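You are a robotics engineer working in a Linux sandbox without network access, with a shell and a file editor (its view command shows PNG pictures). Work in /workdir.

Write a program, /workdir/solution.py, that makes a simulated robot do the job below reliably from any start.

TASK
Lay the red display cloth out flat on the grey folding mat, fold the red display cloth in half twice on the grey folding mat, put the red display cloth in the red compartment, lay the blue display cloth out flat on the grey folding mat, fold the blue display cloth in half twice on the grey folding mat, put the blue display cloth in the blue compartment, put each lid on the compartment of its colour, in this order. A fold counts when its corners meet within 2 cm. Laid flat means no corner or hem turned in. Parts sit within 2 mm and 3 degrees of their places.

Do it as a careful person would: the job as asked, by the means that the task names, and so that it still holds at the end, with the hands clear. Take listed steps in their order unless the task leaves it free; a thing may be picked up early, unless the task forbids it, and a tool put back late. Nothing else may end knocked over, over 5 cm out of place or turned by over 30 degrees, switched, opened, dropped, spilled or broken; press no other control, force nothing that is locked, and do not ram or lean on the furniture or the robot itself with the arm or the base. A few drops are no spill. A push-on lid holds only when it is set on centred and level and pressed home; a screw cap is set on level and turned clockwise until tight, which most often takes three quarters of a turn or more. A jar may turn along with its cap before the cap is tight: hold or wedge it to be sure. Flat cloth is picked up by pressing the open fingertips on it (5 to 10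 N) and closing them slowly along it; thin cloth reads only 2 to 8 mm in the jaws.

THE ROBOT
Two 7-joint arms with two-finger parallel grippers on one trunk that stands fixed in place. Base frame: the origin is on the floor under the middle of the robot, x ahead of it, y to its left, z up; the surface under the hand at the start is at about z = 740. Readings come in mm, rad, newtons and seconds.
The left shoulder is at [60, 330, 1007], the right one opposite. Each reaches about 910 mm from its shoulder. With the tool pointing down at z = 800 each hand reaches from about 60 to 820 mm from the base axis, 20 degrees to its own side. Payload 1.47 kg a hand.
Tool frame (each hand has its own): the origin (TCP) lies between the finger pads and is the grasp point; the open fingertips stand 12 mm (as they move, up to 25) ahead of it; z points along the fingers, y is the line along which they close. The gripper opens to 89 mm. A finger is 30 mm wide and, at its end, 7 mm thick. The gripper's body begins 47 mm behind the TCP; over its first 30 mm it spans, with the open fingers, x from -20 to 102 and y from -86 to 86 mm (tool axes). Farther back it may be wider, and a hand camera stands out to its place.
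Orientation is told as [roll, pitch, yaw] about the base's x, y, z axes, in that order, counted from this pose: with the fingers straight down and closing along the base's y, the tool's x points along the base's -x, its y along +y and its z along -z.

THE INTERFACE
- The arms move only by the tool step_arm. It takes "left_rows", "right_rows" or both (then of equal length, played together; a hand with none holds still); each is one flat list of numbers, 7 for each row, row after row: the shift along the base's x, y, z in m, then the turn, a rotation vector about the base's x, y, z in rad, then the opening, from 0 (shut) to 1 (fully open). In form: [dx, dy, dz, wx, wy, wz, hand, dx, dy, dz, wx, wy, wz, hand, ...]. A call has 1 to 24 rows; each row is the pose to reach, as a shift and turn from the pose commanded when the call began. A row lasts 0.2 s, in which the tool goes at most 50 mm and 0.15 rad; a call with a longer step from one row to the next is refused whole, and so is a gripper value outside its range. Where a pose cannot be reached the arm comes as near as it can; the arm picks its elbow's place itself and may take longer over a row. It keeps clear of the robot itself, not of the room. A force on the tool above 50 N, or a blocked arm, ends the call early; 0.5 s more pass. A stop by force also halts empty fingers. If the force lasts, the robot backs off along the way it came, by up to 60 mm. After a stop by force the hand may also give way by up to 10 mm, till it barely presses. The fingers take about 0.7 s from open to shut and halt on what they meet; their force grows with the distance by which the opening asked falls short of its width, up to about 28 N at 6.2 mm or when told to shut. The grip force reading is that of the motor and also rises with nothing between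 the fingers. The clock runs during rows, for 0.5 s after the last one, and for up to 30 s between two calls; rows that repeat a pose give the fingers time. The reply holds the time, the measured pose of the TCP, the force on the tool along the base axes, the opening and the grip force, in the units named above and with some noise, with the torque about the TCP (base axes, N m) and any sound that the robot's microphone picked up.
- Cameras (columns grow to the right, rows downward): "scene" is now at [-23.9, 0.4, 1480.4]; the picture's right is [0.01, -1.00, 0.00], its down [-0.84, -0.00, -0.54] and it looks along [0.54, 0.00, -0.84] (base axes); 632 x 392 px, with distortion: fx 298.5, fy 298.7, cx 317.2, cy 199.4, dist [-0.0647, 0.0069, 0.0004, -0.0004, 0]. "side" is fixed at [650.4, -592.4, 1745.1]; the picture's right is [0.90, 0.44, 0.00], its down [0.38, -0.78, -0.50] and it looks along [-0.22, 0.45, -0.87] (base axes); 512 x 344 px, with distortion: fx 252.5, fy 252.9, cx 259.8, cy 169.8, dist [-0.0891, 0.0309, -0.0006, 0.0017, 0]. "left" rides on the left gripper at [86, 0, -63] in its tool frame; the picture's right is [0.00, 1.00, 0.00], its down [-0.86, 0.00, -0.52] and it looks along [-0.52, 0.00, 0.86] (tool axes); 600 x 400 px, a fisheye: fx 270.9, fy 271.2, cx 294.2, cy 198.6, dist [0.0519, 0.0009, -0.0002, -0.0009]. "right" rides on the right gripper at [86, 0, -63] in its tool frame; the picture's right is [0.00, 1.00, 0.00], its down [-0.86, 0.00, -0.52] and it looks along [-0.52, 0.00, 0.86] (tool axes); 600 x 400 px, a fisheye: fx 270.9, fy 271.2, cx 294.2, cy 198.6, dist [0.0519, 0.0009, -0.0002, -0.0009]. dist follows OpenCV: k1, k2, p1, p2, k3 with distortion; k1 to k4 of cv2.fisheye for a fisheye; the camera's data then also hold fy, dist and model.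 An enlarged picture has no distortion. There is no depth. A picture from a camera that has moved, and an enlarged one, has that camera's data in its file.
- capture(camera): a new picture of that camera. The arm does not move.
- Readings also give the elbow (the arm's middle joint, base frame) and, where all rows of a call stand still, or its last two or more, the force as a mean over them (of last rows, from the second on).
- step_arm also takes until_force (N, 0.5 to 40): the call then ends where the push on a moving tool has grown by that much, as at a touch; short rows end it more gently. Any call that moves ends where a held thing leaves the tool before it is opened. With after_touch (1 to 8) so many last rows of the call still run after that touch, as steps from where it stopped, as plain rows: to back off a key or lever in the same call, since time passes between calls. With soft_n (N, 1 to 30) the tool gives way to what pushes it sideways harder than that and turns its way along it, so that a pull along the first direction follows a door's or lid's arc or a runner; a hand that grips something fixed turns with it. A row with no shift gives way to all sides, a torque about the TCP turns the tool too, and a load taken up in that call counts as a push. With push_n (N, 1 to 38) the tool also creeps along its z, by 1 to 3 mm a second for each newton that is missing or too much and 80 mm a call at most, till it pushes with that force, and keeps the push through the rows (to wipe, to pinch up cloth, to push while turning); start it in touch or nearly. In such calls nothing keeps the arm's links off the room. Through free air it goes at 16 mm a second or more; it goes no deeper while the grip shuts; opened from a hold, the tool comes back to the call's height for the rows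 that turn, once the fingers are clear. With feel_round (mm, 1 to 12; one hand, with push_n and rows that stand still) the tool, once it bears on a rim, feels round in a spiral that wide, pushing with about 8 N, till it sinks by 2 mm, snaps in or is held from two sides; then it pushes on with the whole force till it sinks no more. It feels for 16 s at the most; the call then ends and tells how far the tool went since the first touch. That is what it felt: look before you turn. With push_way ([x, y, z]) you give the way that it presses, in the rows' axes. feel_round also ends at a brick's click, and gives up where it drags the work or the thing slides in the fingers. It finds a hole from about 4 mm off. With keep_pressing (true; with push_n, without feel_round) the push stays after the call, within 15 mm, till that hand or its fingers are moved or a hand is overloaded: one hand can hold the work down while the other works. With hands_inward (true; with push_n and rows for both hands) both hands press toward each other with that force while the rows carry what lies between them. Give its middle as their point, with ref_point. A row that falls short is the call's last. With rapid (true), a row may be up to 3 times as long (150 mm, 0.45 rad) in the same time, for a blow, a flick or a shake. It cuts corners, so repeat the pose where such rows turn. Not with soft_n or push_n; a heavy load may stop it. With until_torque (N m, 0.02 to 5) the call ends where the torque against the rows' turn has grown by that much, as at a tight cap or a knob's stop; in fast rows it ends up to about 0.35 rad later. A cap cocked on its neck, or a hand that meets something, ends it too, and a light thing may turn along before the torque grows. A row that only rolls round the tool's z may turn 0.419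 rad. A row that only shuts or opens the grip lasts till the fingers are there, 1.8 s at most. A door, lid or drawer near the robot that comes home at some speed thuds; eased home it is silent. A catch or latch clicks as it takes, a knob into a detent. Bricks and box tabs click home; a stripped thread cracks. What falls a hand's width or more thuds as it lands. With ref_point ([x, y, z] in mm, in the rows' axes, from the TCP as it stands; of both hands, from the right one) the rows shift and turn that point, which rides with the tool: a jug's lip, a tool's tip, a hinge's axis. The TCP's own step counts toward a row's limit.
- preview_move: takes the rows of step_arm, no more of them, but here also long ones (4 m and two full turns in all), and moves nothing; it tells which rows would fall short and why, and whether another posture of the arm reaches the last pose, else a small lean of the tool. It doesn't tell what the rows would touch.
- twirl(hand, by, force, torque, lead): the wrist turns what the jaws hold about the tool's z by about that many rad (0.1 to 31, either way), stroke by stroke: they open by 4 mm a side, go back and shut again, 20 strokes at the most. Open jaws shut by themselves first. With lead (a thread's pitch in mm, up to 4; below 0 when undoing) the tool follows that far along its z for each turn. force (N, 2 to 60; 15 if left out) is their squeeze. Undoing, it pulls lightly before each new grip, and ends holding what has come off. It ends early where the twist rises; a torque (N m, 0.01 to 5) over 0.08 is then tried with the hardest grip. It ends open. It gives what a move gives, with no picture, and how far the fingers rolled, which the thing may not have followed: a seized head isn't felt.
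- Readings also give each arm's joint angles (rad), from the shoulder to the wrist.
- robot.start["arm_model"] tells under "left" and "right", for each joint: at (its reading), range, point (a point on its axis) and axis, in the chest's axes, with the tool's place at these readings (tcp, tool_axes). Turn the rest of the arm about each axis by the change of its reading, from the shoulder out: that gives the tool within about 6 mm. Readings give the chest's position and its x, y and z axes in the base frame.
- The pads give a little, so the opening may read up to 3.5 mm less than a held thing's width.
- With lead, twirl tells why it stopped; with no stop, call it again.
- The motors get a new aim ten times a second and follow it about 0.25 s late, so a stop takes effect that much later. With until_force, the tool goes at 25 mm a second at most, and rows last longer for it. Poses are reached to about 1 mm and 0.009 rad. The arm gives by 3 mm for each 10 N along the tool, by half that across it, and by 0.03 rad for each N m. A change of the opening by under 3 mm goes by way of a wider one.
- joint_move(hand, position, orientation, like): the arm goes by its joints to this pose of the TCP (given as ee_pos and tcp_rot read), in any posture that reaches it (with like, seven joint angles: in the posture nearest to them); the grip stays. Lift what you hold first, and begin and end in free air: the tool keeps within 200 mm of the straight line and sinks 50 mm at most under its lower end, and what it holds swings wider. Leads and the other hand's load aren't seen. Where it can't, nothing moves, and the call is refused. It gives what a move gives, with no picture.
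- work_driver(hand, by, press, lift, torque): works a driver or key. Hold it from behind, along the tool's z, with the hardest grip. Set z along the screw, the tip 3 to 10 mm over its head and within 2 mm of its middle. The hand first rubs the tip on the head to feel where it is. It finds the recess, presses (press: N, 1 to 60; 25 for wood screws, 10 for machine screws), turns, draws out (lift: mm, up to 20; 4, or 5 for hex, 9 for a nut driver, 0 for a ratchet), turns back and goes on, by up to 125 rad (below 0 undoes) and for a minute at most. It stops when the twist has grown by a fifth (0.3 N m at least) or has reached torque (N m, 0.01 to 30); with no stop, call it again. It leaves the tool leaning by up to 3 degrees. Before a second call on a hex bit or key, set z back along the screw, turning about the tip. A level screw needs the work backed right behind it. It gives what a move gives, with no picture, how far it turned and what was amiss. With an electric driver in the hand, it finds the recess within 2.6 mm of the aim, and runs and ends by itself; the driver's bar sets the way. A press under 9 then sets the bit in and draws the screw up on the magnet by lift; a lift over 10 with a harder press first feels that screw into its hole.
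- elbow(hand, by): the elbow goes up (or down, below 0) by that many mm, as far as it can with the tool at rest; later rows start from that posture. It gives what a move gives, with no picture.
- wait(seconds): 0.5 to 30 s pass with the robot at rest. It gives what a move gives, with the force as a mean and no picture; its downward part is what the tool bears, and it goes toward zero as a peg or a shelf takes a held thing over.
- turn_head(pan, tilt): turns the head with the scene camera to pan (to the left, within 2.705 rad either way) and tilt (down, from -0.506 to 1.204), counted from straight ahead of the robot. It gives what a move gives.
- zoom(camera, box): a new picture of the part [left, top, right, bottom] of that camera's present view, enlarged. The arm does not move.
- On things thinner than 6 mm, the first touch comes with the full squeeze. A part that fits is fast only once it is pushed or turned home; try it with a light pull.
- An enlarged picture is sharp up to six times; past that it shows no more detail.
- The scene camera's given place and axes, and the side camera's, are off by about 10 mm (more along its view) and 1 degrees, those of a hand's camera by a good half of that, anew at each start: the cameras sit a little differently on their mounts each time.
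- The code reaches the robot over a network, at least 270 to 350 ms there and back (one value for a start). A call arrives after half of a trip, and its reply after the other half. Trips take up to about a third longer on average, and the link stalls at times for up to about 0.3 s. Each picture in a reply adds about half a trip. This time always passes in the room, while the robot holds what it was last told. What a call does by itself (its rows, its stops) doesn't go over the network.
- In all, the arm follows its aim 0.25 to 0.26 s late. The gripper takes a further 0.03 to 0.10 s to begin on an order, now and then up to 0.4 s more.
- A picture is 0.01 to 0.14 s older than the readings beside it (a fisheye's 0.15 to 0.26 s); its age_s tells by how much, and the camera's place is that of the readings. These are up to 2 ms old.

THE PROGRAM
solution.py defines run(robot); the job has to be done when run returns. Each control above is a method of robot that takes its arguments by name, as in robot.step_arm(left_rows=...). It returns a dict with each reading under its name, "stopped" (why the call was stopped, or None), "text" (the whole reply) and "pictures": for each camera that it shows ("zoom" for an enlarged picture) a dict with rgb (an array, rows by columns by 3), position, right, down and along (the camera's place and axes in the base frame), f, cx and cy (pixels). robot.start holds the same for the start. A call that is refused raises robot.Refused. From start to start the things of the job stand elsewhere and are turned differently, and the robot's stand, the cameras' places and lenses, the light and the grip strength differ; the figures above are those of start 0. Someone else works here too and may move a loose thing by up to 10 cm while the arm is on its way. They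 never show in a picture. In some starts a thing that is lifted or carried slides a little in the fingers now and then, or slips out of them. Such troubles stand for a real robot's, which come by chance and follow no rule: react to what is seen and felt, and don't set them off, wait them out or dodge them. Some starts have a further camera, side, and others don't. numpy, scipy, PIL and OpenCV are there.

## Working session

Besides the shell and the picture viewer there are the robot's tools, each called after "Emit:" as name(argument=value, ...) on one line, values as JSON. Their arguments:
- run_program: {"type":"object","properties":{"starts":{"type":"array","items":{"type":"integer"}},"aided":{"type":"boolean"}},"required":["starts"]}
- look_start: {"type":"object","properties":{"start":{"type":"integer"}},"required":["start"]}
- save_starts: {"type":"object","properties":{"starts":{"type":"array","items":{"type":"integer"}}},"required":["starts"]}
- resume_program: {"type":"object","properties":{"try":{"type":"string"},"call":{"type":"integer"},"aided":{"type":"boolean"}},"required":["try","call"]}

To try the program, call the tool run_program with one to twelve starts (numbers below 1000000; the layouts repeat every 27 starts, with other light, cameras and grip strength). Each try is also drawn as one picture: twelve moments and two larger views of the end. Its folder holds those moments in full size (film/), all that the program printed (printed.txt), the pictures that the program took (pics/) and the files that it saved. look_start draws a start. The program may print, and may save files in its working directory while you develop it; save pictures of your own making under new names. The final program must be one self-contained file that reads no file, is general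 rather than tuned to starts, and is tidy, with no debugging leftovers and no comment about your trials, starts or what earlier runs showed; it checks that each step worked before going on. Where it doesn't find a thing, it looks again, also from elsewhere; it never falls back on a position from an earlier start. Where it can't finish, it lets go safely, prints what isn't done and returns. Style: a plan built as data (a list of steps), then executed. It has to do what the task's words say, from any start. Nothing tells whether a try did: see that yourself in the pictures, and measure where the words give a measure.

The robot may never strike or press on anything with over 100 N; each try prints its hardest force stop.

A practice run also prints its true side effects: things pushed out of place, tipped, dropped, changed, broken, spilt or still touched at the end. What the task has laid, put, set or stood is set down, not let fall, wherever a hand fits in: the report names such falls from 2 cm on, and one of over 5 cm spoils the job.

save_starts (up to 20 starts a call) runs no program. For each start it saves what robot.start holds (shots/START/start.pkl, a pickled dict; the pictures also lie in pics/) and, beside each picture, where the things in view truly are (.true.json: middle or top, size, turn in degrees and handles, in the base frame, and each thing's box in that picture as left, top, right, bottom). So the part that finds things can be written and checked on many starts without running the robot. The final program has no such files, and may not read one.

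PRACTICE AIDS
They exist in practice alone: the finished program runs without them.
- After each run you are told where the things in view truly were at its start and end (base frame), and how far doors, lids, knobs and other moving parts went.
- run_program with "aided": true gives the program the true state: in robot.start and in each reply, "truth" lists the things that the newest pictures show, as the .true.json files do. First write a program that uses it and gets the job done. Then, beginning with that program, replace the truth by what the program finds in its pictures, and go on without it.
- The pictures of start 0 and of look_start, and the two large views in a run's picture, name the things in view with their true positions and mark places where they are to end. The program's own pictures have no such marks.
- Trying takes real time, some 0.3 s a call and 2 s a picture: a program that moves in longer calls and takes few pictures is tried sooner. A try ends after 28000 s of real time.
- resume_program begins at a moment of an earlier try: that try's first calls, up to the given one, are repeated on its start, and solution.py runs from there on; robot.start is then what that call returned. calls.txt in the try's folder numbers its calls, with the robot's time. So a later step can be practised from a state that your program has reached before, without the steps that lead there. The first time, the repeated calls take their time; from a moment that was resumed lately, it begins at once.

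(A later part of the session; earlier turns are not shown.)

```bash
cd /workdir; cat dev/job.py
```

```text
# ---------------------------------------------------------------- the steps

HEAD_TURNS = ((0.0, 0.0), (0.45, 0.0), (-0.45, 0.0), (0.0, -0.3))
EMPTY_WIDTH, PACKET_WIDTH, PROPPED_WIDTH, BUNCHED_WIDTH = 0.6, 2.95, 6.8, 8.8
FLATTEN_ROUNDS = 16
MAT_MARGIN, BOX_MARGIN = 2.5, 4.5
# By the number of layers: the height of the finger that pins them, and how much higher the stroking finger is.
PIN_HEIGHT, STROKE_CLEARANCE = {1: -0.6, 2: -0.5, 4: 0.7}, {1: 2.5, 2: 5.8, 4: 5.3}
# A fold goes through legs of stations, each a share of the way and a height, with a look at its aim between the legs.
# It ends with the hand leaning ahead by lean and the fingertips at height over the mat. lead, ahead and to the left,
# makes up for what the hem falls short when it is let go.
Fold = namedtuple("Fold", "layers legs lean height lead")
RISE, FALL, LANDING = ((0.1, 36), (0.3, 72), (0.5, 84)), ((0.65, 76), (0.85, 46)), ((0.97, 20),)
FIRST_FOLD = Fold(2, (RISE, FALL, LANDING), 0.0, 10.4, {"left": (3, 4.5), "right": (-1, 5)})
SECOND_FOLD = Fold(4, (RISE, FALL), 0.85, 36, dict.fromkeys(HANDS, (5, -7)))
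FROM_OPEN_CORNER, OFF_THE_MIDDLE = 69, 26
# The folded cloth's way into the box: how far short of its place the hand is, and how high over the box's floor.
TO_THE_WALL, OVER_THE_WALL, DOWN_INSIDE = ((185, 41),), ((145, 60), (50, 62)), ((5, 36), (0, 10))
CAMERAS_OUT = {hand: SIDE[hand] * np.pi / 2 for hand in HANDS}
SEATED_Z = BOX_TOP + LID_THICKNESS - PLUG_DEPTH
LID_NUDGES = ((0, 0), (0, 0), (1, 1), (-1, -1), (1, -1), (-1, 1))


class Job:
    """The steps of the plan. Each one checks its result and raises Setback if that isn't right."""

    def __init__(self, robot):
        self.robot = robot
        self.arms = Arms(robot)
        self.eyes = Eyes(robot, self.arms)
        self.mat = self.box = self.work = self.cloth = self.layers = self.view = self.lid_taken_at = None
        self.cloth_outline = {}

    # Finding things

    def head_views(self, xy):
        """Views from the head, the first one aimed at xy and the others round it."""
        for pan, tilt in HEAD_TURNS:
            aim = np.array([heading(xy) + pan, min(np.arctan2(740, np.linalg.norm(xy)), 1.15) + tilt])
            if distance(aim, self.arms.reading["head pan, tilt"]) > 0.1:
                self.arms.reading = self.robot.turn_head(pan=float(aim[0]), tilt=float(aim[1]))
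            yield self.eyes.look("scene")

    def overviews(self, xy, hand):
        """Wide views of the table round xy: from the head, from the hand, then from the head again as it turns."""
        from_head = self.head_views(self.mat.xy)
        yield next(from_head)
        for facing in (-0.8, 0.8):
            yield self.look_down(xy, hand=hand, height=450, facing=self.arms.bearing(hand, xy) + facing)
        yield from from_head

    def look_down(self, xy, radius=None, hand=None, height=410, facing=None, offset=(0.0, 0.0)):
        arms = self.arms
        hand = hand or min(HANDS, key=lambda hand: arms.range_to(hand, xy))
        if facing is None:
            facing = np.clip(arms.pose[hand].facing, arms.bearing(hand, xy) - 1.8, arms.bearing(hand, xy) + 1.8)
        arms.travel({hand: arms.vantage(hand, xy, height, facing, offset), OTHER[hand]: arms.aside(OTHER[hand], xy)})
        return self.eyes.look(hand, ring(xy, radius) if radius else None)

    def survey(self):
        """Finds the mat and uses it to true up the cameras and the fingertips' height."""
        arms = self.arms
        ahead = np.array([540.0, 0.0])
        arms.travel({hand: arms.aside(hand, ahead).shifted(z=100) for hand in HANDS})
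        for view in self.head_views(ahead):
            mat = find_mat(view)
            if mat:
                break
        else:
            raise Setback("the mat is not to be seen")
        pictures = [("scene", self.eyes.look("scene", ring(mat.xy, 290)).picture)]
        for hand in HANDS:
            bearing = arms.bearing(hand, mat.xy)
            for facing in bearing + np.sign(arms.pose[hand].facing - bearing) * np.array([2.0, 0.0, -2.0]):
                pictures.append((hand, self.look_down(mat.xy, 260, hand, 390, facing, 150 * towards(facing)).picture))
        self.mat, seen = self.eyes.calibrate(pictures, mat)
        if min(seen) < 0.3:
            raise Setback("the cameras do not agree about the mat")
        self.work = Spot(*self.mat.at(np.clip(self.mat.local((480, 0)), (-46, -12), (35, 5))), self.mat.yaw)
        hover = {hand: Pose(self.work.at((-60, SIDE[hand] * 95)), MAT_Z + 12, SIDE[hand] * 1.4, opening=30) for hand in HANDS}
        arms.travel(hover)
        for hand, pose in hover.items():
            if not arms.attempt({hand: pose.shifted(z=-24)}, speed=8, until_force=3):
                raise Setback("the mat was not felt")
            arms.height_error[hand] += arms.pose[hand].z - MAT_Z
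            arms.take_bearings([hand])
            arms.move({hand: pose})
        self.see_box()

    def search_cloth(self, colour):
        self.clear_view(self.mat.xy)
        for view in self.overviews(self.mat.at((0, 250)), "left"):
            found = {each_colour: find_cloth(view, each_colour, self.mat.xy, 600, 3, self.box) for each_colour in COLOURS}
            self.cloth_outline.update({name: outline for name, outline in found.items() if outline is not None})
            if found[colour] is not None:
                return found[colour].mean(axis=0)
        return None

    def see_cloth(self, colour, near=None, radius=215, **vantage):
        """Looks at the cloth from above, and searches for it if it is not wholly within the radius.

        The right hand looks if it can: if it made way, it might carry cloth that clings to a finger over the box.
        """
        for missed in range(4):
            near = self.search_cloth(colour) if near is None else near
            if near is None:
                break
            view = self.look_down(near, radius, "right" if self.arms.range_to("right", near) < 700 else "left", **vantage)
            outline = find_cloth(view, colour, near, radius + 20, 1, self.box)
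            if outline is not None and np.linalg.norm(outline - near, axis=1).max() < radius:
                self.cloth_outline[colour], self.cloth, self.view = outline, Cloth(outline), view
                return self.cloth
            if (outline is None and not missed) or missed == 2:
                self.strip_fingers()
            near, radius = None if outline is None else enclosing(outline)[0].xy, 230
        raise Unfolded(f"the {colour} cloth is not to be seen on the table")

    def see_box(self, hand="right"):
        """Measures the box from above, and searches for it if it is not where it was."""
        for _ in range(3):
            if self.box is None:
                self.clear_view(self.mat.at((0, -200)))
                sights = (find_box(view, self.mat.xy) for view in self.overviews(self.mat.at((0, -280)), hand))
                self.box = next((box for box, seen in sights if seen > 0.55), None)
            if self.box:
                view = self.look_down(self.box.xy, 230, hand, 380, self.facing_along(hand, self.box.xy, self.box.yaw + np.pi / 2))
                box, seen = BOX.fit(view, self.box)
                self.box = box if seen > 0.65 else None
            if self.box:
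                return view
        raise Setback("the box is not to be seen")

    def box_stands(self, leeway):
        """Whether the head still sees the box where it was measured."""
        box, seen = BOX.fit(self.eyes.look("scene", ring(self.box.xy, 230)), self.box, (10, 4))
        return seen > 0.3 and distance(box.xy, self.box.xy) < leeway and abs(box.yaw - self.box.yaw) < leeway / 170

    def follow_box(self):
        """Finds the box anew if the head sees it elsewhere than before. Returns whether it did."""
        if self.box_stands(11):
            return False
        box, seen = find_box(self.eyes.look("scene", ring(self.box.xy, 330)), self.box.xy)
        self.box = box if seen > 0.4 else self.box
        return seen > 0.4

    def clear_view(self, xy):
        self.arms.travel({hand: self.arms.aside(hand, xy).shifted(z=130) for hand in HANDS})

    def facing_along(self, hand, xy, direction):
        bearing = self.arms.bearing(hand, xy)
        options = [facing for facing in direction + np.pi * np.arange(-3, 4) if abs(facing - bearing) < WRIST_ROLL - 0.3]
        return min(options, key=lambda facing: abs(facing - self.arms.pose[hand].facing))

    # Handling cloth

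    def ground(self, xy):
        return MAT_Z if (np.abs(self.mat.local(xy)) < MAT.size / 2 + 22).all() else TABLE_Z

    def astride(self, grip, facing):
        """The pose with one finger on the cloth and the other beside its hem."""
        depth, margin, _, tilt, *_ = grip.pinch
        xy = grip.xy + grip.inward * (depth - margin) / 2
        facing += wrap(heading(grip.inward) + np.pi / 2 - facing, np.pi)
        return Pose(xy, self.ground(xy), facing, tilt * grip.inward, depth + margin)

    @staticmethod
    def closed(grip, pose):
        """The pose in which the fingers meet that began astride the grip."""
        return pose.shifted(grip.inward * pose.opening * (grip.pinch.meet - 0.5)).but(opening=3.3, lean=grip.inward * grip.pinch.last_tilt)

    def effort(self, hand, grip, pose):
        """How awkward a pinch is for the arm; infinite if it is too much so, or if the box or the mat's edge is in the way."""
        rock = self.arms.rock(hand, [pose, self.closed(grip, pose)])
        fits = (rock is not None and self.arms.range_to(hand, pose.xy) > NEAREST_REACH and self.arms.can_face(hand, pose)
                and not self.stubs_on_box(grip, pose) and not self.stubs_on_mat(grip))
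        return 6 * np.linalg.norm(rock) if fits else np.inf

    def stubs_on_box(self, grip, pose):
        room = 20 + 25 * np.abs(self.box.axes @ grip.inward)
        return grip.pinch.meet != PLEAT.meet and (np.abs(self.box.local(pose.xy)) < BOX.size / 2 + room).all()

    def stubs_on_mat(self, grip):
        """Whether the inner finger would begin on the table and run into the mat's edge."""
        first, last = ((np.abs(self.mat.local(grip.xy + depth * grip.inward + np.outer((-0.5, 0.5), FINGER_WIDTH * across(grip.inward))))
                        - MAT.size / 2).max(axis=1).min() for depth in (grip.pinch.depth, -grip.pinch.margin))
        return first > -5 and last < min(4, first - 3)

    def deal_out(self, grips):
        """Gives the grips to the hands. Returns the grips and poses by hand, or None if the arms can't take them."""
        options = []
        if len(grips) == 1:
            for hand, extra in (("left", 0), ("right", 4)):
                pose = self.astride(grips[0], self.facing_along(hand, grips[0].xy, heading(grips[0].inward) + np.pi / 2))
                options.append((self.effort(hand, grips[0], pose) + extra, {hand: grips[0]}, {hand: pose}))
        for (left, right), cameras_out in product(permutations(grips, 2), product((1, -1), repeat=2)):
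            turn = wrap(heading(left.xy - right.xy) - np.pi / 2)
            dealt = {"left": left, "right": right}
            poses = {hand: self.astride(dealt[hand], turn + out * SIDE[hand] * np.pi / 2) for hand, out in zip(HANDS, cameras_out)}
            if abs(turn) < 2.0 and self.arms.clearance(poses) > 14:
                effort = sum(self.effort(hand, dealt[hand], poses[hand]) for hand in HANDS)
                with suppress(Setback):
                    if effort < np.inf and self.arms.route(self.pinch_stages(dealt, poses)[0]):
                        options.append((effort + abs(turn) - 0.3 * sum(cameras_out), dealt, poses))
        effort, *best = min(options, key=lambda option: option[0], default=(np.inf,))
        return best if effort < np.inf else None

    def pinch_stages(self, grips, poses):
        """The poses of a pinch, each by hand: above the cloth, pressed on it, and with the fingers met."""
        arms = self.arms
        above, pressed, met = {}, {}, {}
        for hand, pose in poses.items():
            stages = [pose, pose, self.closed(grips[hand], pose)]
            rock = arms.rock(hand, stages)
            if rock is None or self.stubs_on_box(grips[hand], pose):
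                raise Unfolded("the cloth lies out of reach")
            press = grips[hand].pinch.skim or -2 - arms.range_to(hand, pose.xy) / 130
            above[hand], pressed[hand], met[hand] = (stage.but(lean=stage.lean + rock).shifted(30 * rock, z)
                                                     for stage, z in zip(stages, (20, press, press)))
        return above, pressed, met

    def pinch(self, grips, poses):
        """Presses the fingers down astride the hem, closes them slowly and lifts it a little."""
        arms = self.arms
        above, pressed, met = self.pinch_stages(grips, poses)
        arms.approach(above)
        arms.take_bearings(poses)
        if max(map(arms.push, poses)) > 8:
            raise Setback("something hard is under the fingers")
        shut = each(met, lambda pose: pose.but(opening=0).shifted(z=1))
        stopped = arms.attempt((pressed, 5), (met, max(pose.opening for pose in poses.values()) / 4),
                               (each(met, lambda pose: pose.shifted(z=1)), 3))
        for shift in (3, 6, -3):
            if stopped and "limit" in stopped:
                raise Setback("something hard is under the fingers")
            propped = {hand: pose.shifted(grips[hand].inward * shift) for hand, pose in met.items()
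                       if arms.width(hand) > PROPPED_WIDTH and grips[hand].pinch.meet == 0}
            if stopped or propped:
                shut.update(each(propped, lambda pose: pose.but(opening=0)))
                closing = {hand: pose.but(opening=met[hand].opening) for hand, pose in shut.items()}
                stopped = arms.attempt(({**closing, **each(propped, lambda pose: pose.but(opening=17).shifted(z=1))}, 3), (closing, 4))
        raised = {hand: pose.shifted(grips[hand].inward * 12 * abs(grips[hand].pinch.meet - 0.5), 24) for hand, pose in shut.items()}
        if arms.attempt(shut, (shut, 3), raised, speed=80):
            arms.move(raised, least_rows=2)
        self.check_holding(poses)

    def check_holding(self, hands):
        if min(map(self.arms.width, hands)) < EMPTY_WIDTH:
            raise Setback("the cloth is not in the fingers")

    def release(self, hands, away, opening=16):
        """Opens the fingers a little and draws them off the hem."""
        self.check_holding(hands)
        opened = {hand: self.arms.pose[hand].shifted(3 * away).but(opening=opening) for hand in hands}
        self.arms.move((opened, 3), (each(opened, lambda pose: pose.shifted(8 * away - 35 * pose.lean, 40 - 20 * np.linalg.norm(pose.lean))), 3))

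    def put_back(self, grips, layers):
        """Sets a hem that was badly pinched down again and strokes it flat."""
        way = unit(sum(grip.inward for grip in grips.values()))
        held = {hand: self.arms.pose[hand].shifted(-6 * way).but(z=MAT_Z + 10, lean=(0, 0)) for hand in grips}
< truncated lines 262-470 >
...NDS)
        span = max(narrowest, distance(arms.pose["left"].xy, arms.pose["right"].xy) - 8)
        end, aside = 22 - CLOTH_SIDE / 2, max(0.0, span - CLOTH_SIDE) / 2
        arms.move(abreast(10, 280), abreast(end + 300, 275), abreast(end + 285, 225), abreast(end + 55, 40), abreast(end, 15), speed=200)
        self.release(HANDS, -work.axes[0])
        return work.at((-15, aside)), [work.at((end - 15, aside + SIDE[hand] * (span / 2 + 15))) for hand in HANDS]

    # Folding

    def fold_over(self, colour, grips, poses, corners, flap, fold):
        """Pinches a hem and carries it in an arc onto the opposite corners, which are measured again on the way.

        corners tells by hand which one it holds and which one it aims at. flap is the length of hem in the fingers,
        less what has slipped where they read thin. Returns the corners that it has covered.
        """
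        arms = self.arms
        self.pinch(grips, poses)
        held = {hand: arms.pose[hand].but(lean=(0, 0)) for hand in poses}
        facings, way = each(held, lambda pose: pose.facing), unit(sum(grip.inward for grip in grips.values()))
        if max(map(arms.width, poses)) > BUNCHED_WIDTH:
            self.put_back(grips, fold.layers // 2)
            raise Setback("the hem has bunched up in the fingers")
        slipped = {hand: np.interp(arms.width(hand), (1.6, 2.9), (8, -3.5)) for hand in poses}
        beside = {hand: np.add(fold.lead[hand], (slipped[hand] - flap, (grips[hand].xy - own) @ across(way))) @ [way, across(way)]
                  for hand, (own, _) in corners.items()}
        goals = {hand: aim + beside[hand] for hand, (_, aim) in corners.items()}

        def arc(stations):
            return [{hand: pose.but(xy=pose.xy + t * (goals[hand] - pose.xy), z=MAT_Z + z, lean=-way * fold.lean * np.clip(3 * t - 1.5, 0, 1))
                     for hand, pose in held.items()} for t, z in stations]

        for leg in fold.legs[:-1]:
            arms.move(*arc(leg), speed=150)
            self.check_holding(poses)
            covered = {hand: find_corner(self.eyes.look(hand), colour, aim - 15 * way, self.cloth.yaw, aim - self.cloth.middle, self.box)
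                       for hand, (_, aim) in corners.items()}
            goals = {hand: corner + beside[hand] for hand, corner in covered.items()}
        radius = np.mean([distance(goals[hand], pose.xy) for hand, pose in held.items()]) / 2
        arms.move(*arc(fold.legs[-1]), speed=150)
        arms.take_bearings(poses)
        arms.move(*arc([(0.5 + np.sqrt(1 - (fold.height / radius) ** 2) / 2, fold.height)]), least_rows=2)
        self.release(poses, way, 12 + 2 * fold.layers)
        self.stroke({hand: Grip(goal + flap * way, -way) for hand, goal in goals.items()}, facings, fold.layers, flap + 17)
        return list(covered.values())

    def fold(self, colour, move, pinch, is_ready):
        """Makes the folding move, again if it fails and leaves the cloth as it was. Returns what the move returns."""
        for misses in range(4):
            if not is_ready(self.cloth) or not self.on_mat(self.cloth, 110, 12):
                break
            try:
                return move(colour, deeper(pinch, misses % 3), *self.cloth.corners())
            except Setback as setback:
                print(f"Trying again: {setback}.")
                self.let_go()
            self.see_cloth(colour, self.cloth.middle)
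        raise Unfolded(f"the {colour} cloth no longer lies ready for it")

    def check_corners(self, colour, cloth, view, corners, z, hidden=(), margin=MAT_MARGIN):
        """Makes sure that the layers meet at the corners, with a margin for their thickness and for what can't be seen."""
        self.layers = {corner: cloth.layers(view, corner, z, hidden) for corner in corners}
        gap = max(pdist(points).max() for points in self.layers.values())
        if gap > CORNERS_MEET - margin:
            raise Unfolded(f"the corners of the {colour} cloth are {gap:.0f} mm apart")

    def fold_once(self, colour):
        covered = self.fold(colour, self.halve, HEM, Cloth.lies_open)
        if not self.see_cloth(colour, self.cloth.middle).lies_halved():
            raise Unfolded(f"the {colour} cloth does not lie in half")
        self.check_corners(colour, self.cloth, self.view, (FAR_RIGHT, FAR_LEFT), MAT_Z + 1, covered)

    def fold_again(self, colour):
        covered = self.fold(colour, self.quarter, TWO_LAYERS, Cloth.lies_halved)
        self.see_packet(colour, covered - self.mat.axes.sum(axis=0) * CLOTH_SIDE / 4, covered + self.layers[FAR_LEFT][2:] + (1, 2))

    def see_packet(self, colour, near, hidden=()):
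        """Looks at the twice folded cloth from above its open corner and makes sure that it is well folded."""
        if not self.see_cloth(colour, near, 130, height=330, offset=(50, 70)).lies_quartered():
            raise Unfolded(f"the {colour} cloth does not lie in four")
        self.check_corners(colour, self.cloth, self.view, (FAR_LEFT,), MAT_Z + 1, hidden)

    def halve(self, colour, pinch, near_right, far_right, far_left, near_left):
        grips = {hand: self.cloth.side_grip(NEAR, SIDE[hand] * 15, pinch) for hand in HANDS}
        poses = {hand: self.astride(grip, CAMERAS_OUT[hand]) for hand, grip in grips.items()}
        corners = {"left": (near_left, far_left), "right": (near_right, far_right)}
        return self.fold_over(colour, grips, poses, corners, pinch.depth - 3, FIRST_FOLD)

    def quarter(self, colour, pinch, near_right, far_right, far_left, near_left):
        """Folds the right half onto the left one and strokes the open corner down."""
        grip = self.cloth.side_grip(RIGHT, -FROM_OPEN_CORNER, pinch)
        pose = self.astride(grip, 0)
        hand = "left" if self.effort("left", grip, pose) == 0 else "right"
        if hand == "right":
            self.arms.travel({"left": self.arms.aside("left", far_left)})
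        right, left = ((self.layers[corner].min(axis=0) + self.layers[corner].max(axis=0)) / 2 for corner in (FAR_RIGHT, FAR_LEFT))
        covered, = self.fold_over(colour, {hand: grip}, {hand: pose}, {hand: (far_right + right - left, far_left)}, pinch.depth, SECOND_FOLD)
        corner = Grip(covered, unit(across(grip.inward) - grip.inward))
        self.stroke({hand: corner}, {hand: self.facing_along(hand, corner.xy, heading(corner.inward) + np.pi / 2)}, 4, 56)
        return covered

    # Putting away

    def compartment(self, colour):
        return Spot(*self.box.at(COMPARTMENT_AT[colour]), self.box.yaw)

    def take_packet(self):
        """Pinches the folded cloth by its first crease, in line with the open corner so that no layer lags behind."""
        grips = {"right": self.cloth.side_grip(NEAR, self.cloth.sides()[NEAR] / 2 - OFF_THE_MIDDLE, FOUR_LAYERS)}
        self.pinch(grips, each(grips, lambda grip: self.astride(grip, CAMERAS_OUT["right"])))
        if self.arms.width("right") < PACKET_WIDTH:
            self.put_back(grips, 4)
            raise Setback("the fingers did not get all the layers")
        return grips["right"]

    def carry_packet(self, colour, grip):
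        """Swings the folded cloth round on the mat and trails it over the box's wall into its compartment."""
        arms, hand, size = self.arms, "right", self.cloth.sides()

        def way(stations):
            goal, last = self.compartment(colour), grip.pinch.depth - size[RIGHT] / 2 - 9
            return [{hand: Pose(goal.at((2 - OFF_THE_MIDDLE + min(short, 100) / 9, last + short)), BOX_FLOOR + z, goal.yaw)}
                    for short, z in stations]

        held, at_the_wall = arms.pose[hand], way(TO_THE_WALL)[0][hand]
        turning = [{hand: held.blend(at_the_wall, turn).but(xy=held.xy + (at_the_wall.xy - held.xy) * shares - back * grip.inward)}
                   for turn, shares, back in ((0.15, (0, 0.1), 14), (0.4, (0.05, 0.3), 24), (0.78, (0.4, 0.6), 15), (1, (0.85, 0.85), 0))]
        arms.move(*turning, *way(TO_THE_WALL), speed=100)
        if self.follow_box():
            arms.move(*way(TO_THE_WALL), speed=100)
        self.check_holding([hand])
        arms.move(*way(OVER_THE_WALL), speed=100)
        arms.attempt(*way(DOWN_INSIDE), speed=100, until_force=6)
        self.release([hand], -0.4 * self.box.axes[1], 26)

    def check_packet(self, colour):
        self.see_box()
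        place = self.compartment(colour)
        view = self.look_down(place.xy, 135, "right", 330, 0.0, np.array([-45, 45]) @ place.axes)
        outline = find_packet(view, colour, place)
        if outline is None or not Cloth(outline).lies_quartered():
            raise Unfolded(f"the {colour} cloth does not lie folded in its compartment")
        self.check_corners(colour, Cloth(outline), view, (NEAR_LEFT,), BOX_FLOOR + 4, margin=BOX_MARGIN)

    def take_out(self, colour):
        """Pinches up a cloth that lies badly in its compartment and trails it back onto the mat."""
        place = self.compartment(colour)
        for local, skim in (((-34, 32), TOP_OF[4].skim), ((0, 0), None), ((20, 35), None), ((-25, 35), None)):
            grip = Grip(place.at(local), place.axes[0], PLEAT._replace(skim=skim))
            pose = self.astride(grip, self.facing_along("right", grip.xy, place.yaw + np.pi / 2)).but(z=BOX_FLOOR + (0 if skim else 2))
            with suppress(Setback):
                self.pinch({"right": grip}, {"right": pose})
                self.arms.move({"right": self.arms.pose["right"].shifted(z=120)}, speed=120)
                self.drag_out(colour, "right")
                return

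    def stow(self, colour):
        if colour in self.cloth_outline:
            self.see_box()
            self.see_packet(colour, self.cloth.middle)
            grip = self.take_packet()
            try:
                self.carry_packet(colour, grip)
            except Setback as setback:
                self.let_go()
                if self.box.local(self.arms.pose["right"].xy)[1] > BOX_SIZE[1] / 2:
                    raise Unfolded(setback) from None
            del self.cloth_outline[colour]
        try:
            self.check_packet(colour)
        except Unfolded:
            self.take_out(colour)
            raise

    # Lids

    def see_lid(self, colour):
        for view in self.overviews(self.box.at((0, -200)), "right"):
            lid = find_lid(view, colour, self.box.at((0, -150)), TABLE_Z + LID_THICKNESS)
            if lid:
                view = self.look_down(lid.xy, 190, "right", 300, self.arms.bearing("right", lid.xy))
                lid = find_lid(view, colour, lid.xy, np.clip(lid.z, TABLE_Z + LID_THICKNESS, BOX_TOP))
            if lid:
                return lid
        raise Setback(f"the {colour} lid is not to be seen")

    def take_lid(self, lid):
        """Grips the lid by its knob, after a last look that it is still there, and lifts it. Returns it as lifted."""
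        arms, hand = self.arms, "right"
        high = arms.reachable(hand, Pose(lid.xy, CLEAR_Z + 10, arms.bearing(hand, lid.xy), opening=60))
        arms.travel({hand: high.but(z=lid.z + 35)})
        close = lid.fit(self.eyes.look(hand))
        if close.seen < 0.4 or distance(close.middle, lid.middle) > 12:
            raise Setback(f"the {lid.colour} lid has moved")
        arms.take_bearings([hand])
        grasp = high.but(xy=close.xy, z=close.z + 2.5 + 30 * close.tilt, opening=45)
        self.lid_taken_at = grasp.but(opening=0)
        arms.move(({hand: grasp}, 4), ({hand: grasp.but(opening=18).shifted(z=0.4)}, 4), {hand: self.lid_taken_at})
        if arms.width(hand) < 12:
            raise Setback(f"the {lid.colour} lid's knob was missed")
        return self.carry_lid(close, close.moved((0, 0, 12), Rotation.identity()), speed=40)

    def carry_lid(self, lid, *goals, **options):
        """Moves the hand so that the lid in it goes through the goals. Returns where the lid then should be."""
        arms, hand = self.arms, "right"
        arms.take_bearings([hand])
        start, waypoints = arms.pose[hand], []
        for goal in goals:
            turn = goal.turn * lid.turn.inv()
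            waypoints.append({hand: Pose.of_tool(goal.middle + turn.apply(start.tcp - lid.middle), turn * start.rotation, start.facing, 0)})
        trouble = arms.attempt(*waypoints, **options)
        if arms.width(hand) < 12 or (trouble and "until_force" not in options):
            raise Setback(f"the {lid.colour} lid was not carried: {trouble}")
        end = arms.measured(hand)
        turn = end.rotation * start.rotation.inv()
        return lid.moved(end.tcp + turn.apply(lid.middle - start.tcp) - lid.middle, turn)

    def seat_lid(self, lid):
        """Lines the held lid up just over its compartment and presses it home."""
        def over_seat(height, nudge=(0, 0)):
            yaw = lid.yaw + wrap(self.box.yaw - lid.yaw, np.pi / 2)
            return Lid.level(lid.colour, Spot(*self.compartment(lid.colour).at(nudge), yaw), SEATED_Z + height)

        for nudge in LID_NUDGES:
            lid = self.carry_lid(lid, lid.moved((0, 0, SEATED_Z + 45 - lid.z), Rotation.identity()), over_seat(45), speed=130)
            if not self.box_stands(5):
                back = dict(self.arms.pose)
                self.see_box("left")
                self.arms.travel(back)
                lid = self.carry_lid(lid.fit(self.eyes.look("right")), over_seat(45), speed=130)
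            goal = over_seat(PLUG_DEPTH + 3, nudge)
            for _ in range(5):
                lid = lid.fit(self.eyes.look("right"))
                if distance(lid.xy, goal.xy) < 0.5 and abs(lid.z - goal.z) < 2 and (goal.turn * lid.turn.inv()).magnitude() < 0.012:
                    break
                lid = self.carry_lid(lid, goal, speed=40)
            lid = self.carry_lid(lid, over_seat(-6, nudge), speed=8, until_force=8).fit(self.eyes.look("right"))
            if lid.z < SEATED_Z + 2 and lid.tilt < 0.02:
                return
        raise Setback(f"the {lid.colour} lid does not go home")

    def lid_is_on(self, colour, view):
        seat = Lid.level(colour, self.compartment(colour), SEATED_Z)
        lid = seat.fit(view)
        return (lid.seen > 0.7 and distance(lid.xy, seat.xy) < 1.9 and -6 < lid.z - seat.z < 2
                and (lid.turn * seat.turn.inv()).magnitude() < 0.025)

    def put_lid(self, colour):
        if self.lid_is_on(colour, self.see_box()):
            return
        self.seat_lid(self.take_lid(self.see_lid(colour)))
        opened = self.arms.pose["right"].but(opening=45).shifted(z=0.5)
        self.arms.move(({"right": opened}, 4), ({"right": opened.shifted(z=40)}, 3))
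        self.lid_taken_at = None
        if not self.lid_is_on(colour, self.see_box()):
            raise Setback(f"the {colour} lid does not sit right")

    def withdraw(self):
        """Lifts the open hands clear of everything."""
        self.arms.attempt(each(self.arms.pose, lambda pose: pose.but(z=max(pose.z, TABLE_Z + 200))))
```

```bash
cd /workdir; sed -n 258,475p dev/job.py
```

```text
    def put_back(self, grips, layers):
        """Sets a hem that was badly pinched down again and strokes it flat."""
        way = unit(sum(grip.inward for grip in grips.values()))
        held = {hand: self.arms.pose[hand].shifted(-6 * way).but(z=MAT_Z + 10, lean=(0, 0)) for hand in grips}
        self.arms.move(held, least_rows=2)
        self.release(grips, -way, 22)
        self.stroke(grips, each(held, lambda pose: pose.facing), layers, 17 + max(grip.pinch.depth for grip in grips.values()))

    def stroke(self, hems, facings, layers, length=40):
        """Pins the cloth with one finger while the other one, just clear of it, strokes the hem out flat."""
        arms = self.arms

        def spread(opening, clear=STROKE_CLEARANCE[layers]):
            lean = min(clear / (opening + FINGER_THICKNESS + 2), 0.2)
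            return {hand: Pose(hem.xy + hem.inward * (length + 11 - opening / 2), MAT_Z + PIN_HEIGHT[layers],
                               self.astride(hem, facings[hand]).facing, -lean * hem.inward, opening) for hand, hem in hems.items()}

        above = each(spread(length / 4), lambda pose: pose.shifted(z=34))
        if max(distance(pose.xy, arms.pose[hand].xy) for hand, pose in above.items()) < 90:
            arms.move(above, least_rows=3)
        else:
            arms.approach(above)
        arms.take_bearings(hems)
        peeled = spread(length + 16, 8)
        arms.move((spread(length / 4), 4), spread(0.43 * length), spread(0.68 * length), spread(length - 4), spread(length, 0),
                  (spread(length, 0), 4), spread(length + 3, 6), peeled, (each(peeled, lambda pose: pose.shifted(z=32)), 4), least_rows=2)

    def smooth_corners(self, cloth):
        """Strokes out the corners that are turned in, from behind their flaps, or else the hem that was last held."""
        cuts = cloth.corners_cut()
        if cuts.max() < CUT_CORNER - 1:
            self.stroke({hand: cloth.side_grip(NEAR, SIDE[hand] * 15) for hand in HANDS}, CAMERAS_OUT, 1)
        for hand, k in (("left", NEAR_LEFT), ("left", FAR_LEFT), ("right", FAR_RIGHT), ("right", NEAR_RIGHT)):
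            if cuts[k] >= CUT_CORNER - 1:
                corner, length = cloth.corners()[k], np.clip(2.7 * cuts[k] + 8, 40, 72)
                inward = unit(cloth.middle - corner)
                self.stroke({hand: Grip(corner + max(0, 2 * cuts[k] - 48) * inward, inward)}, CAMERAS_OUT, 1, length)

    def let_go(self):
        """Sets down whatever the hands still hold, a lid where it came from and cloth on the mat, and opens them."""
        arms = self.arms
        holding = {hand: pose for hand, pose in arms.pose.items() if pose.opening == 0 and arms.width(hand) >= EMPTY_WIDTH}
        with suppress(Setback, self.robot.Refused):
            if holding and self.lid_taken_at:
                arms.travel({"right": self.lid_taken_at.shifted(z=15)})
                arms.attempt({"right": self.lid_taken_at.shifted(z=-2)}, speed=20, until_force=4)
            elif holding:
                inward = self.mat.axes[1] * max(0, -110 - min(self.mat.local(pose.xy)[1] for pose in holding.values()))
                if inward.any():
                    arms.travel(each(arms.pose, lambda pose: pose.shifted(inward).but(z=max(pose.z, CLEAR_Z))))
                arms.attempt(each(holding, lambda pose: pose.shifted(inward).but(z=MAT_Z + 12)), speed=120)
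        self.lid_taken_at = None
        arms.attempt(each(arms.pose, lambda pose: pose.but(opening=max(pose.opening, 40)).shifted(z=4)), least_rows=3)

    def strip_fingers(self):
        """Frees cloth that may have caught on a finger: each hand trails over the mat and lifts off while the other presses."""
        arms = self.arms
        for hand in HANDS:
            other, side = OTHER[hand], SIDE[hand]
            high = Pose(self.work.at((0, -side * 130)), MAT_Z + 1.4 * CLOTH_SIDE, CAMERAS_OUT[hand], opening=30)
            low = high.but(xy=self.work.at((0, side * 115)), z=MAT_Z + 12)
            pin = Pose(self.work.at((0, -side * 92)), MAT_Z - 4, CAMERAS_OUT[other], opening=30)
            arms.approach({hand: high})
            arms.move({hand: high.shifted(z=-130)}, {hand: low})
            arms.travel({other: pin.shifted(z=30)})
            arms.attempt({other: pin}, speed=15, until_force=5)
            arms.attempt({hand: low.shifted(z=230)}, until_force=8)

    # Laying out flat

    def lay_flat(self, colour):
        """Hangs the cloth from ever better grips and drags it down on the mat till it lies flat."""
        near = self.cloth_outline[colour].mean(axis=0) if colour in self.cloth_outline else None
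        let_go, spreads, misses, slips = [], [], 0, 0
        for done in range(FLATTEN_ROUNDS):
            cloth = self.see_cloth(colour, near)
            if misses and not self.box_stands(11):
                self.see_box()
            if self.in_the_way(OTHER[colour]):
                self.pull_aside(OTHER[colour])
                cloth = self.see_cloth(colour)
            if cloth.lies_open() and self.on_mat(cloth) and not cloth.lies_flat(-1):
                self.smooth_corners(cloth)
                cloth = self.see_cloth(colour, cloth.middle)
            if cloth.lies_flat(min(done / 4, 2)) and self.on_mat(cloth):
                return
            options = cloth.pairs(let_go, spreads) + cloth.single_grips([*let_go, *self.cloth_outline.get(OTHER[colour], [])[::10]])
            grips, poses = self.first_to_suit(options, deeper(HEM, misses % 4))
            try:
                if done < 2 and cloth.lies_folded() and self.on_mat(cloth, 150, 30):
                    spreads, (near, let_go) = [cloth.spread], self.unfold(cloth)
                elif slips % 3 == 2:
                    spreads, slips = [], slips + 1
                    near, let_go = self.pull_free(colour, cloth)
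                else:
                    spreads = spreads + [cloth.spread] if len(grips) == 2 else []
                    self.pinch(grips, poses)
                    slips += 1
                    near, let_go = self.spread_out() if len(grips) == 2 else self.drag_out(colour, *grips)
                misses = slips = 0
            except Setback as setback:
                print(f"Trying again: {setback}.")
                near = np.mean([self.arms.pose[hand].xy for hand in grips] + [cloth.middle], axis=0)
                let_go, misses = [grip.xy for grip in grips.values()] * 2, misses + 1
                self.let_go()
        raise Setback(f"the {colour} cloth does not come flat")

    def first_to_suit(self, options, pinch=HEM):
        for grips in options:
            dealt = self.deal_out([grip._replace(pinch=pinch) for grip in grips])
            if dealt:
                return dealt
        raise Setback("the cloth lies out of reach")

    def in_the_way(self, colour):
        """Whether the last look showed a cloth that is still to be done on the middle of the mat."""
        top = TopView(self.view, self.work.at((10, 0)), 145, MAT_Z, 3)
        return colour in self.cloth_outline and any(True for _ in top.patches(colour, 300))

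    def pull_aside(self, colour):
        cloth = self.see_cloth(colour)
        grips, poses = self.first_to_suit(sorted(cloth.single_grips([]), key=lambda option: -option[0].xy[1]))
        self.pinch(grips, poses)
        for hand in grips:
            held = self.arms.pose[hand].but(lean=(0, 0))
            goal = held.but(xy=self.work.at((110, 420 if hand == "left" else 200)), z=MAT_Z + 12)
            self.arms.move({hand: held.shifted(z=60)}, {hand: goal.shifted(z=60), OTHER[hand]: self.arms.aside(OTHER[hand], goal.xy)},
                           {hand: goal})
        self.let_go()

    def on_mat(self, cloth, leeway=60, overhang=0):
        """Whether the cloth lies on the mat, and squarely enough before the robot to be folded."""
        return ((np.abs(self.mat.local(cloth.outline)) < MAT.size / 2 + overhang).all()
                and abs(wrap(cloth.yaw - self.work.yaw, np.pi / 2)) < 0.3 and distance(cloth.middle, self.work.xy) < leeway)

    def unfold(self, cloth):
        """Takes a folded cloth by the two ends of its topmost hem and spreads it, or first pulls it within reach for that."""
        arms, in_four = self.arms, cloth.spread < 0.4
        grips = {hand: cloth.side_grip(LEFT, 19, TOP_OF[layers]) if in_four else cloth.side_grip(FAR, -SIDE[hand] * 17, TOP_OF[2])
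                 for hand, layers in (("right", 4), ("left", 3))}
        poses = {hand: self.astride(grip, 0 if in_four else CAMERAS_OUT[hand]) for hand, grip in grips.items()}
        if not in_four:
            self.pinch(grips, poses)
            return self.spread_out()
        if self.effort("right", grips["right"], poses["right"]) == np.inf:
            pull = -120 * self.take_packet().inward
            arms.move({"right": arms.pose["right"].shifted(pull, -8)}, speed=150)
            self.release(["right"], unit(pull), 22)
            return cloth.middle + pull, []
        self.pinch(grips, {"right": poses["right"]})
        right = arms.pose["right"].but(facing=CAMERAS_OUT["right"], lean=(0, 0))
        arms.move({"right": right.blend(arms.pose["right"], 0.6).shifted((-35, -30), 35)},
                  {"right": right.shifted((-80, -80), 15).but(lean=(0.1, 0.35))})
        self.pinch(grips, {"left": poses["left"]})
        left = arms.pose["left"].shifted((-50, 0), 70).but(facing=CAMERAS_OUT["left"], lean=(0, 0))
        arms.move({"left": left, "right": right.but(xy=left.xy - (0, 206), z=left.z)})
        return self.spread_out()

    def pull_free(self, colour, cloth):
        """Slides a cloth that can't be lifted, as it has caught on the mat, over the mat's edge and drags it out from there."""
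        grip = Grip(cloth.middle, self.mat.axes[0], deeper(PLEAT, 3))
        self.pinch({"left": grip}, {"left": self.astride(grip, CAMERAS_OUT["left"])})
        self.arms.move({"left": self.arms.pose["left"].but(xy=self.work.at((-30, 400)), lean=(0, 0))}, speed=60)
        return self.drag_out(colour, "left")

    def drag_out(self, colour, hand):
        """Hangs the cloth from one hand and trails it across the mat. Returns its middle and where it was let go."""
        def crowding(lane):
            other = self.cloth_outline.get(OTHER[colour])
            room = np.inf if other is None else cdist(np.linspace(*lane, 9), other).min()
            return max(0, 120 - room) + max(0, self.arms.range_to(hand, lane[1]) - 680) + max(0, 330 - self.arms.range_to(hand, lane[0]))

        side = SIDE[hand]
        start, end = min(((self.mat.at((a, 65 + side * 195)), self.mat.at((b, 65 - side * 160)))
                          for a in (-60, -100, -140, -20, 20) for b in (-40, -90, -140)), key=crowding)
        way = unit(end - start)
        held = self.arms.pose[hand].but(lean=(0, 0))
        hanging = held.but(xy=start, z=MAT_Z + 1.5 * CLOTH_SIDE, facing=self.facing_along(hand, (start + end) / 2, heading(way) + np.pi / 2))
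        self.arms.move({hand: held.shifted(z=120)},
                       {hand: held.blend(hanging, 0.4).but(z=hanging.z), OTHER[hand]: self.arms.aside(OTHER[hand], end)},
                       {hand: hanging})
        self.check_holding([hand])
        self.arms.move({hand: hanging.but(xy=start + 15 * way, z=hanging.z - 60)},
                       {hand: hanging.but(xy=end, z=MAT_Z + 8)}, speed=220)
        self.release([hand], way)
        return end - 0.6 * CLOTH_SIDE * way, [end + 15 * way]

    def spread_out(self):
        """Stretches the cloth between the hands and trails it toward the robot. Returns as drag_out does."""
        arms, work = self.arms, self.work
        held = dict(arms.pose)
        middle, gap = (held["left"].xy + held["right"].xy) / 2, held["left"].xy - held["right"].xy
        turn, span, aside = wrap(work.yaw + np.pi / 2 - heading(gap)), np.linalg.norm(gap) - 8, 0.0
        facings = {hand: pose.facing + turn + wrap(work.yaw + np.pi / 2 - pose.facing - turn, np.pi) for hand, pose in held.items()}

        def abreast(ahead, height):
            return {hand: Pose(work.at((ahead, aside + SIDE[hand] * span / 2)), MAT_Z + height, facings[hand],
                               -SIDE[hand] * splay * work.axes[1]) for hand in HANDS}

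        def swung(t):
            frame = Spot(*(middle + t * (work.xy - middle)), work.yaw - (1 - t) * turn)
            return {hand: held[hand].blend(pose, t).but(xy=frame.at((0, SIDE[hand] * span / 2)), z=pose.z - 200 * (1 - t) ** 2)
                    for hand, pose in abreast(0, 280).items()}

        for splay in (0, 0.15, 0.3):
            swing = [swung(t) for t in np.linspace(0, 1, 6)]
            if arms.keeps_apart(arms.rows(swing)):
                break
        arms.move(*swing)
        self.check_holding(HANDS)
        narrowest, span = span, 1.45 * CLOTH_SIDE
        arms.attempt(abreast(0, 280), speed=22, until_force=2.5)
        self.check_holding(HANDS)
        span = max(narrowest, distance(arms.pose["left"].xy, arms.pose["right"].xy) - 8)
        end, aside = 22 - CLOTH_SIDE / 2, max(0.0, span - CLOTH_SIDE) / 2
        arms.move(abreast(10, 280), abreast(end + 300, 275), abreast(end + 285, 225), abreast(end + 55, 40), abreast(end, 15), speed=200)
        self.release(HANDS, -work.axes[0])
        return work.at((-15, aside)), [work.at((end - 15, aside + SIDE[hand] * (span / 2 + 15))) for hand in HANDS]
```

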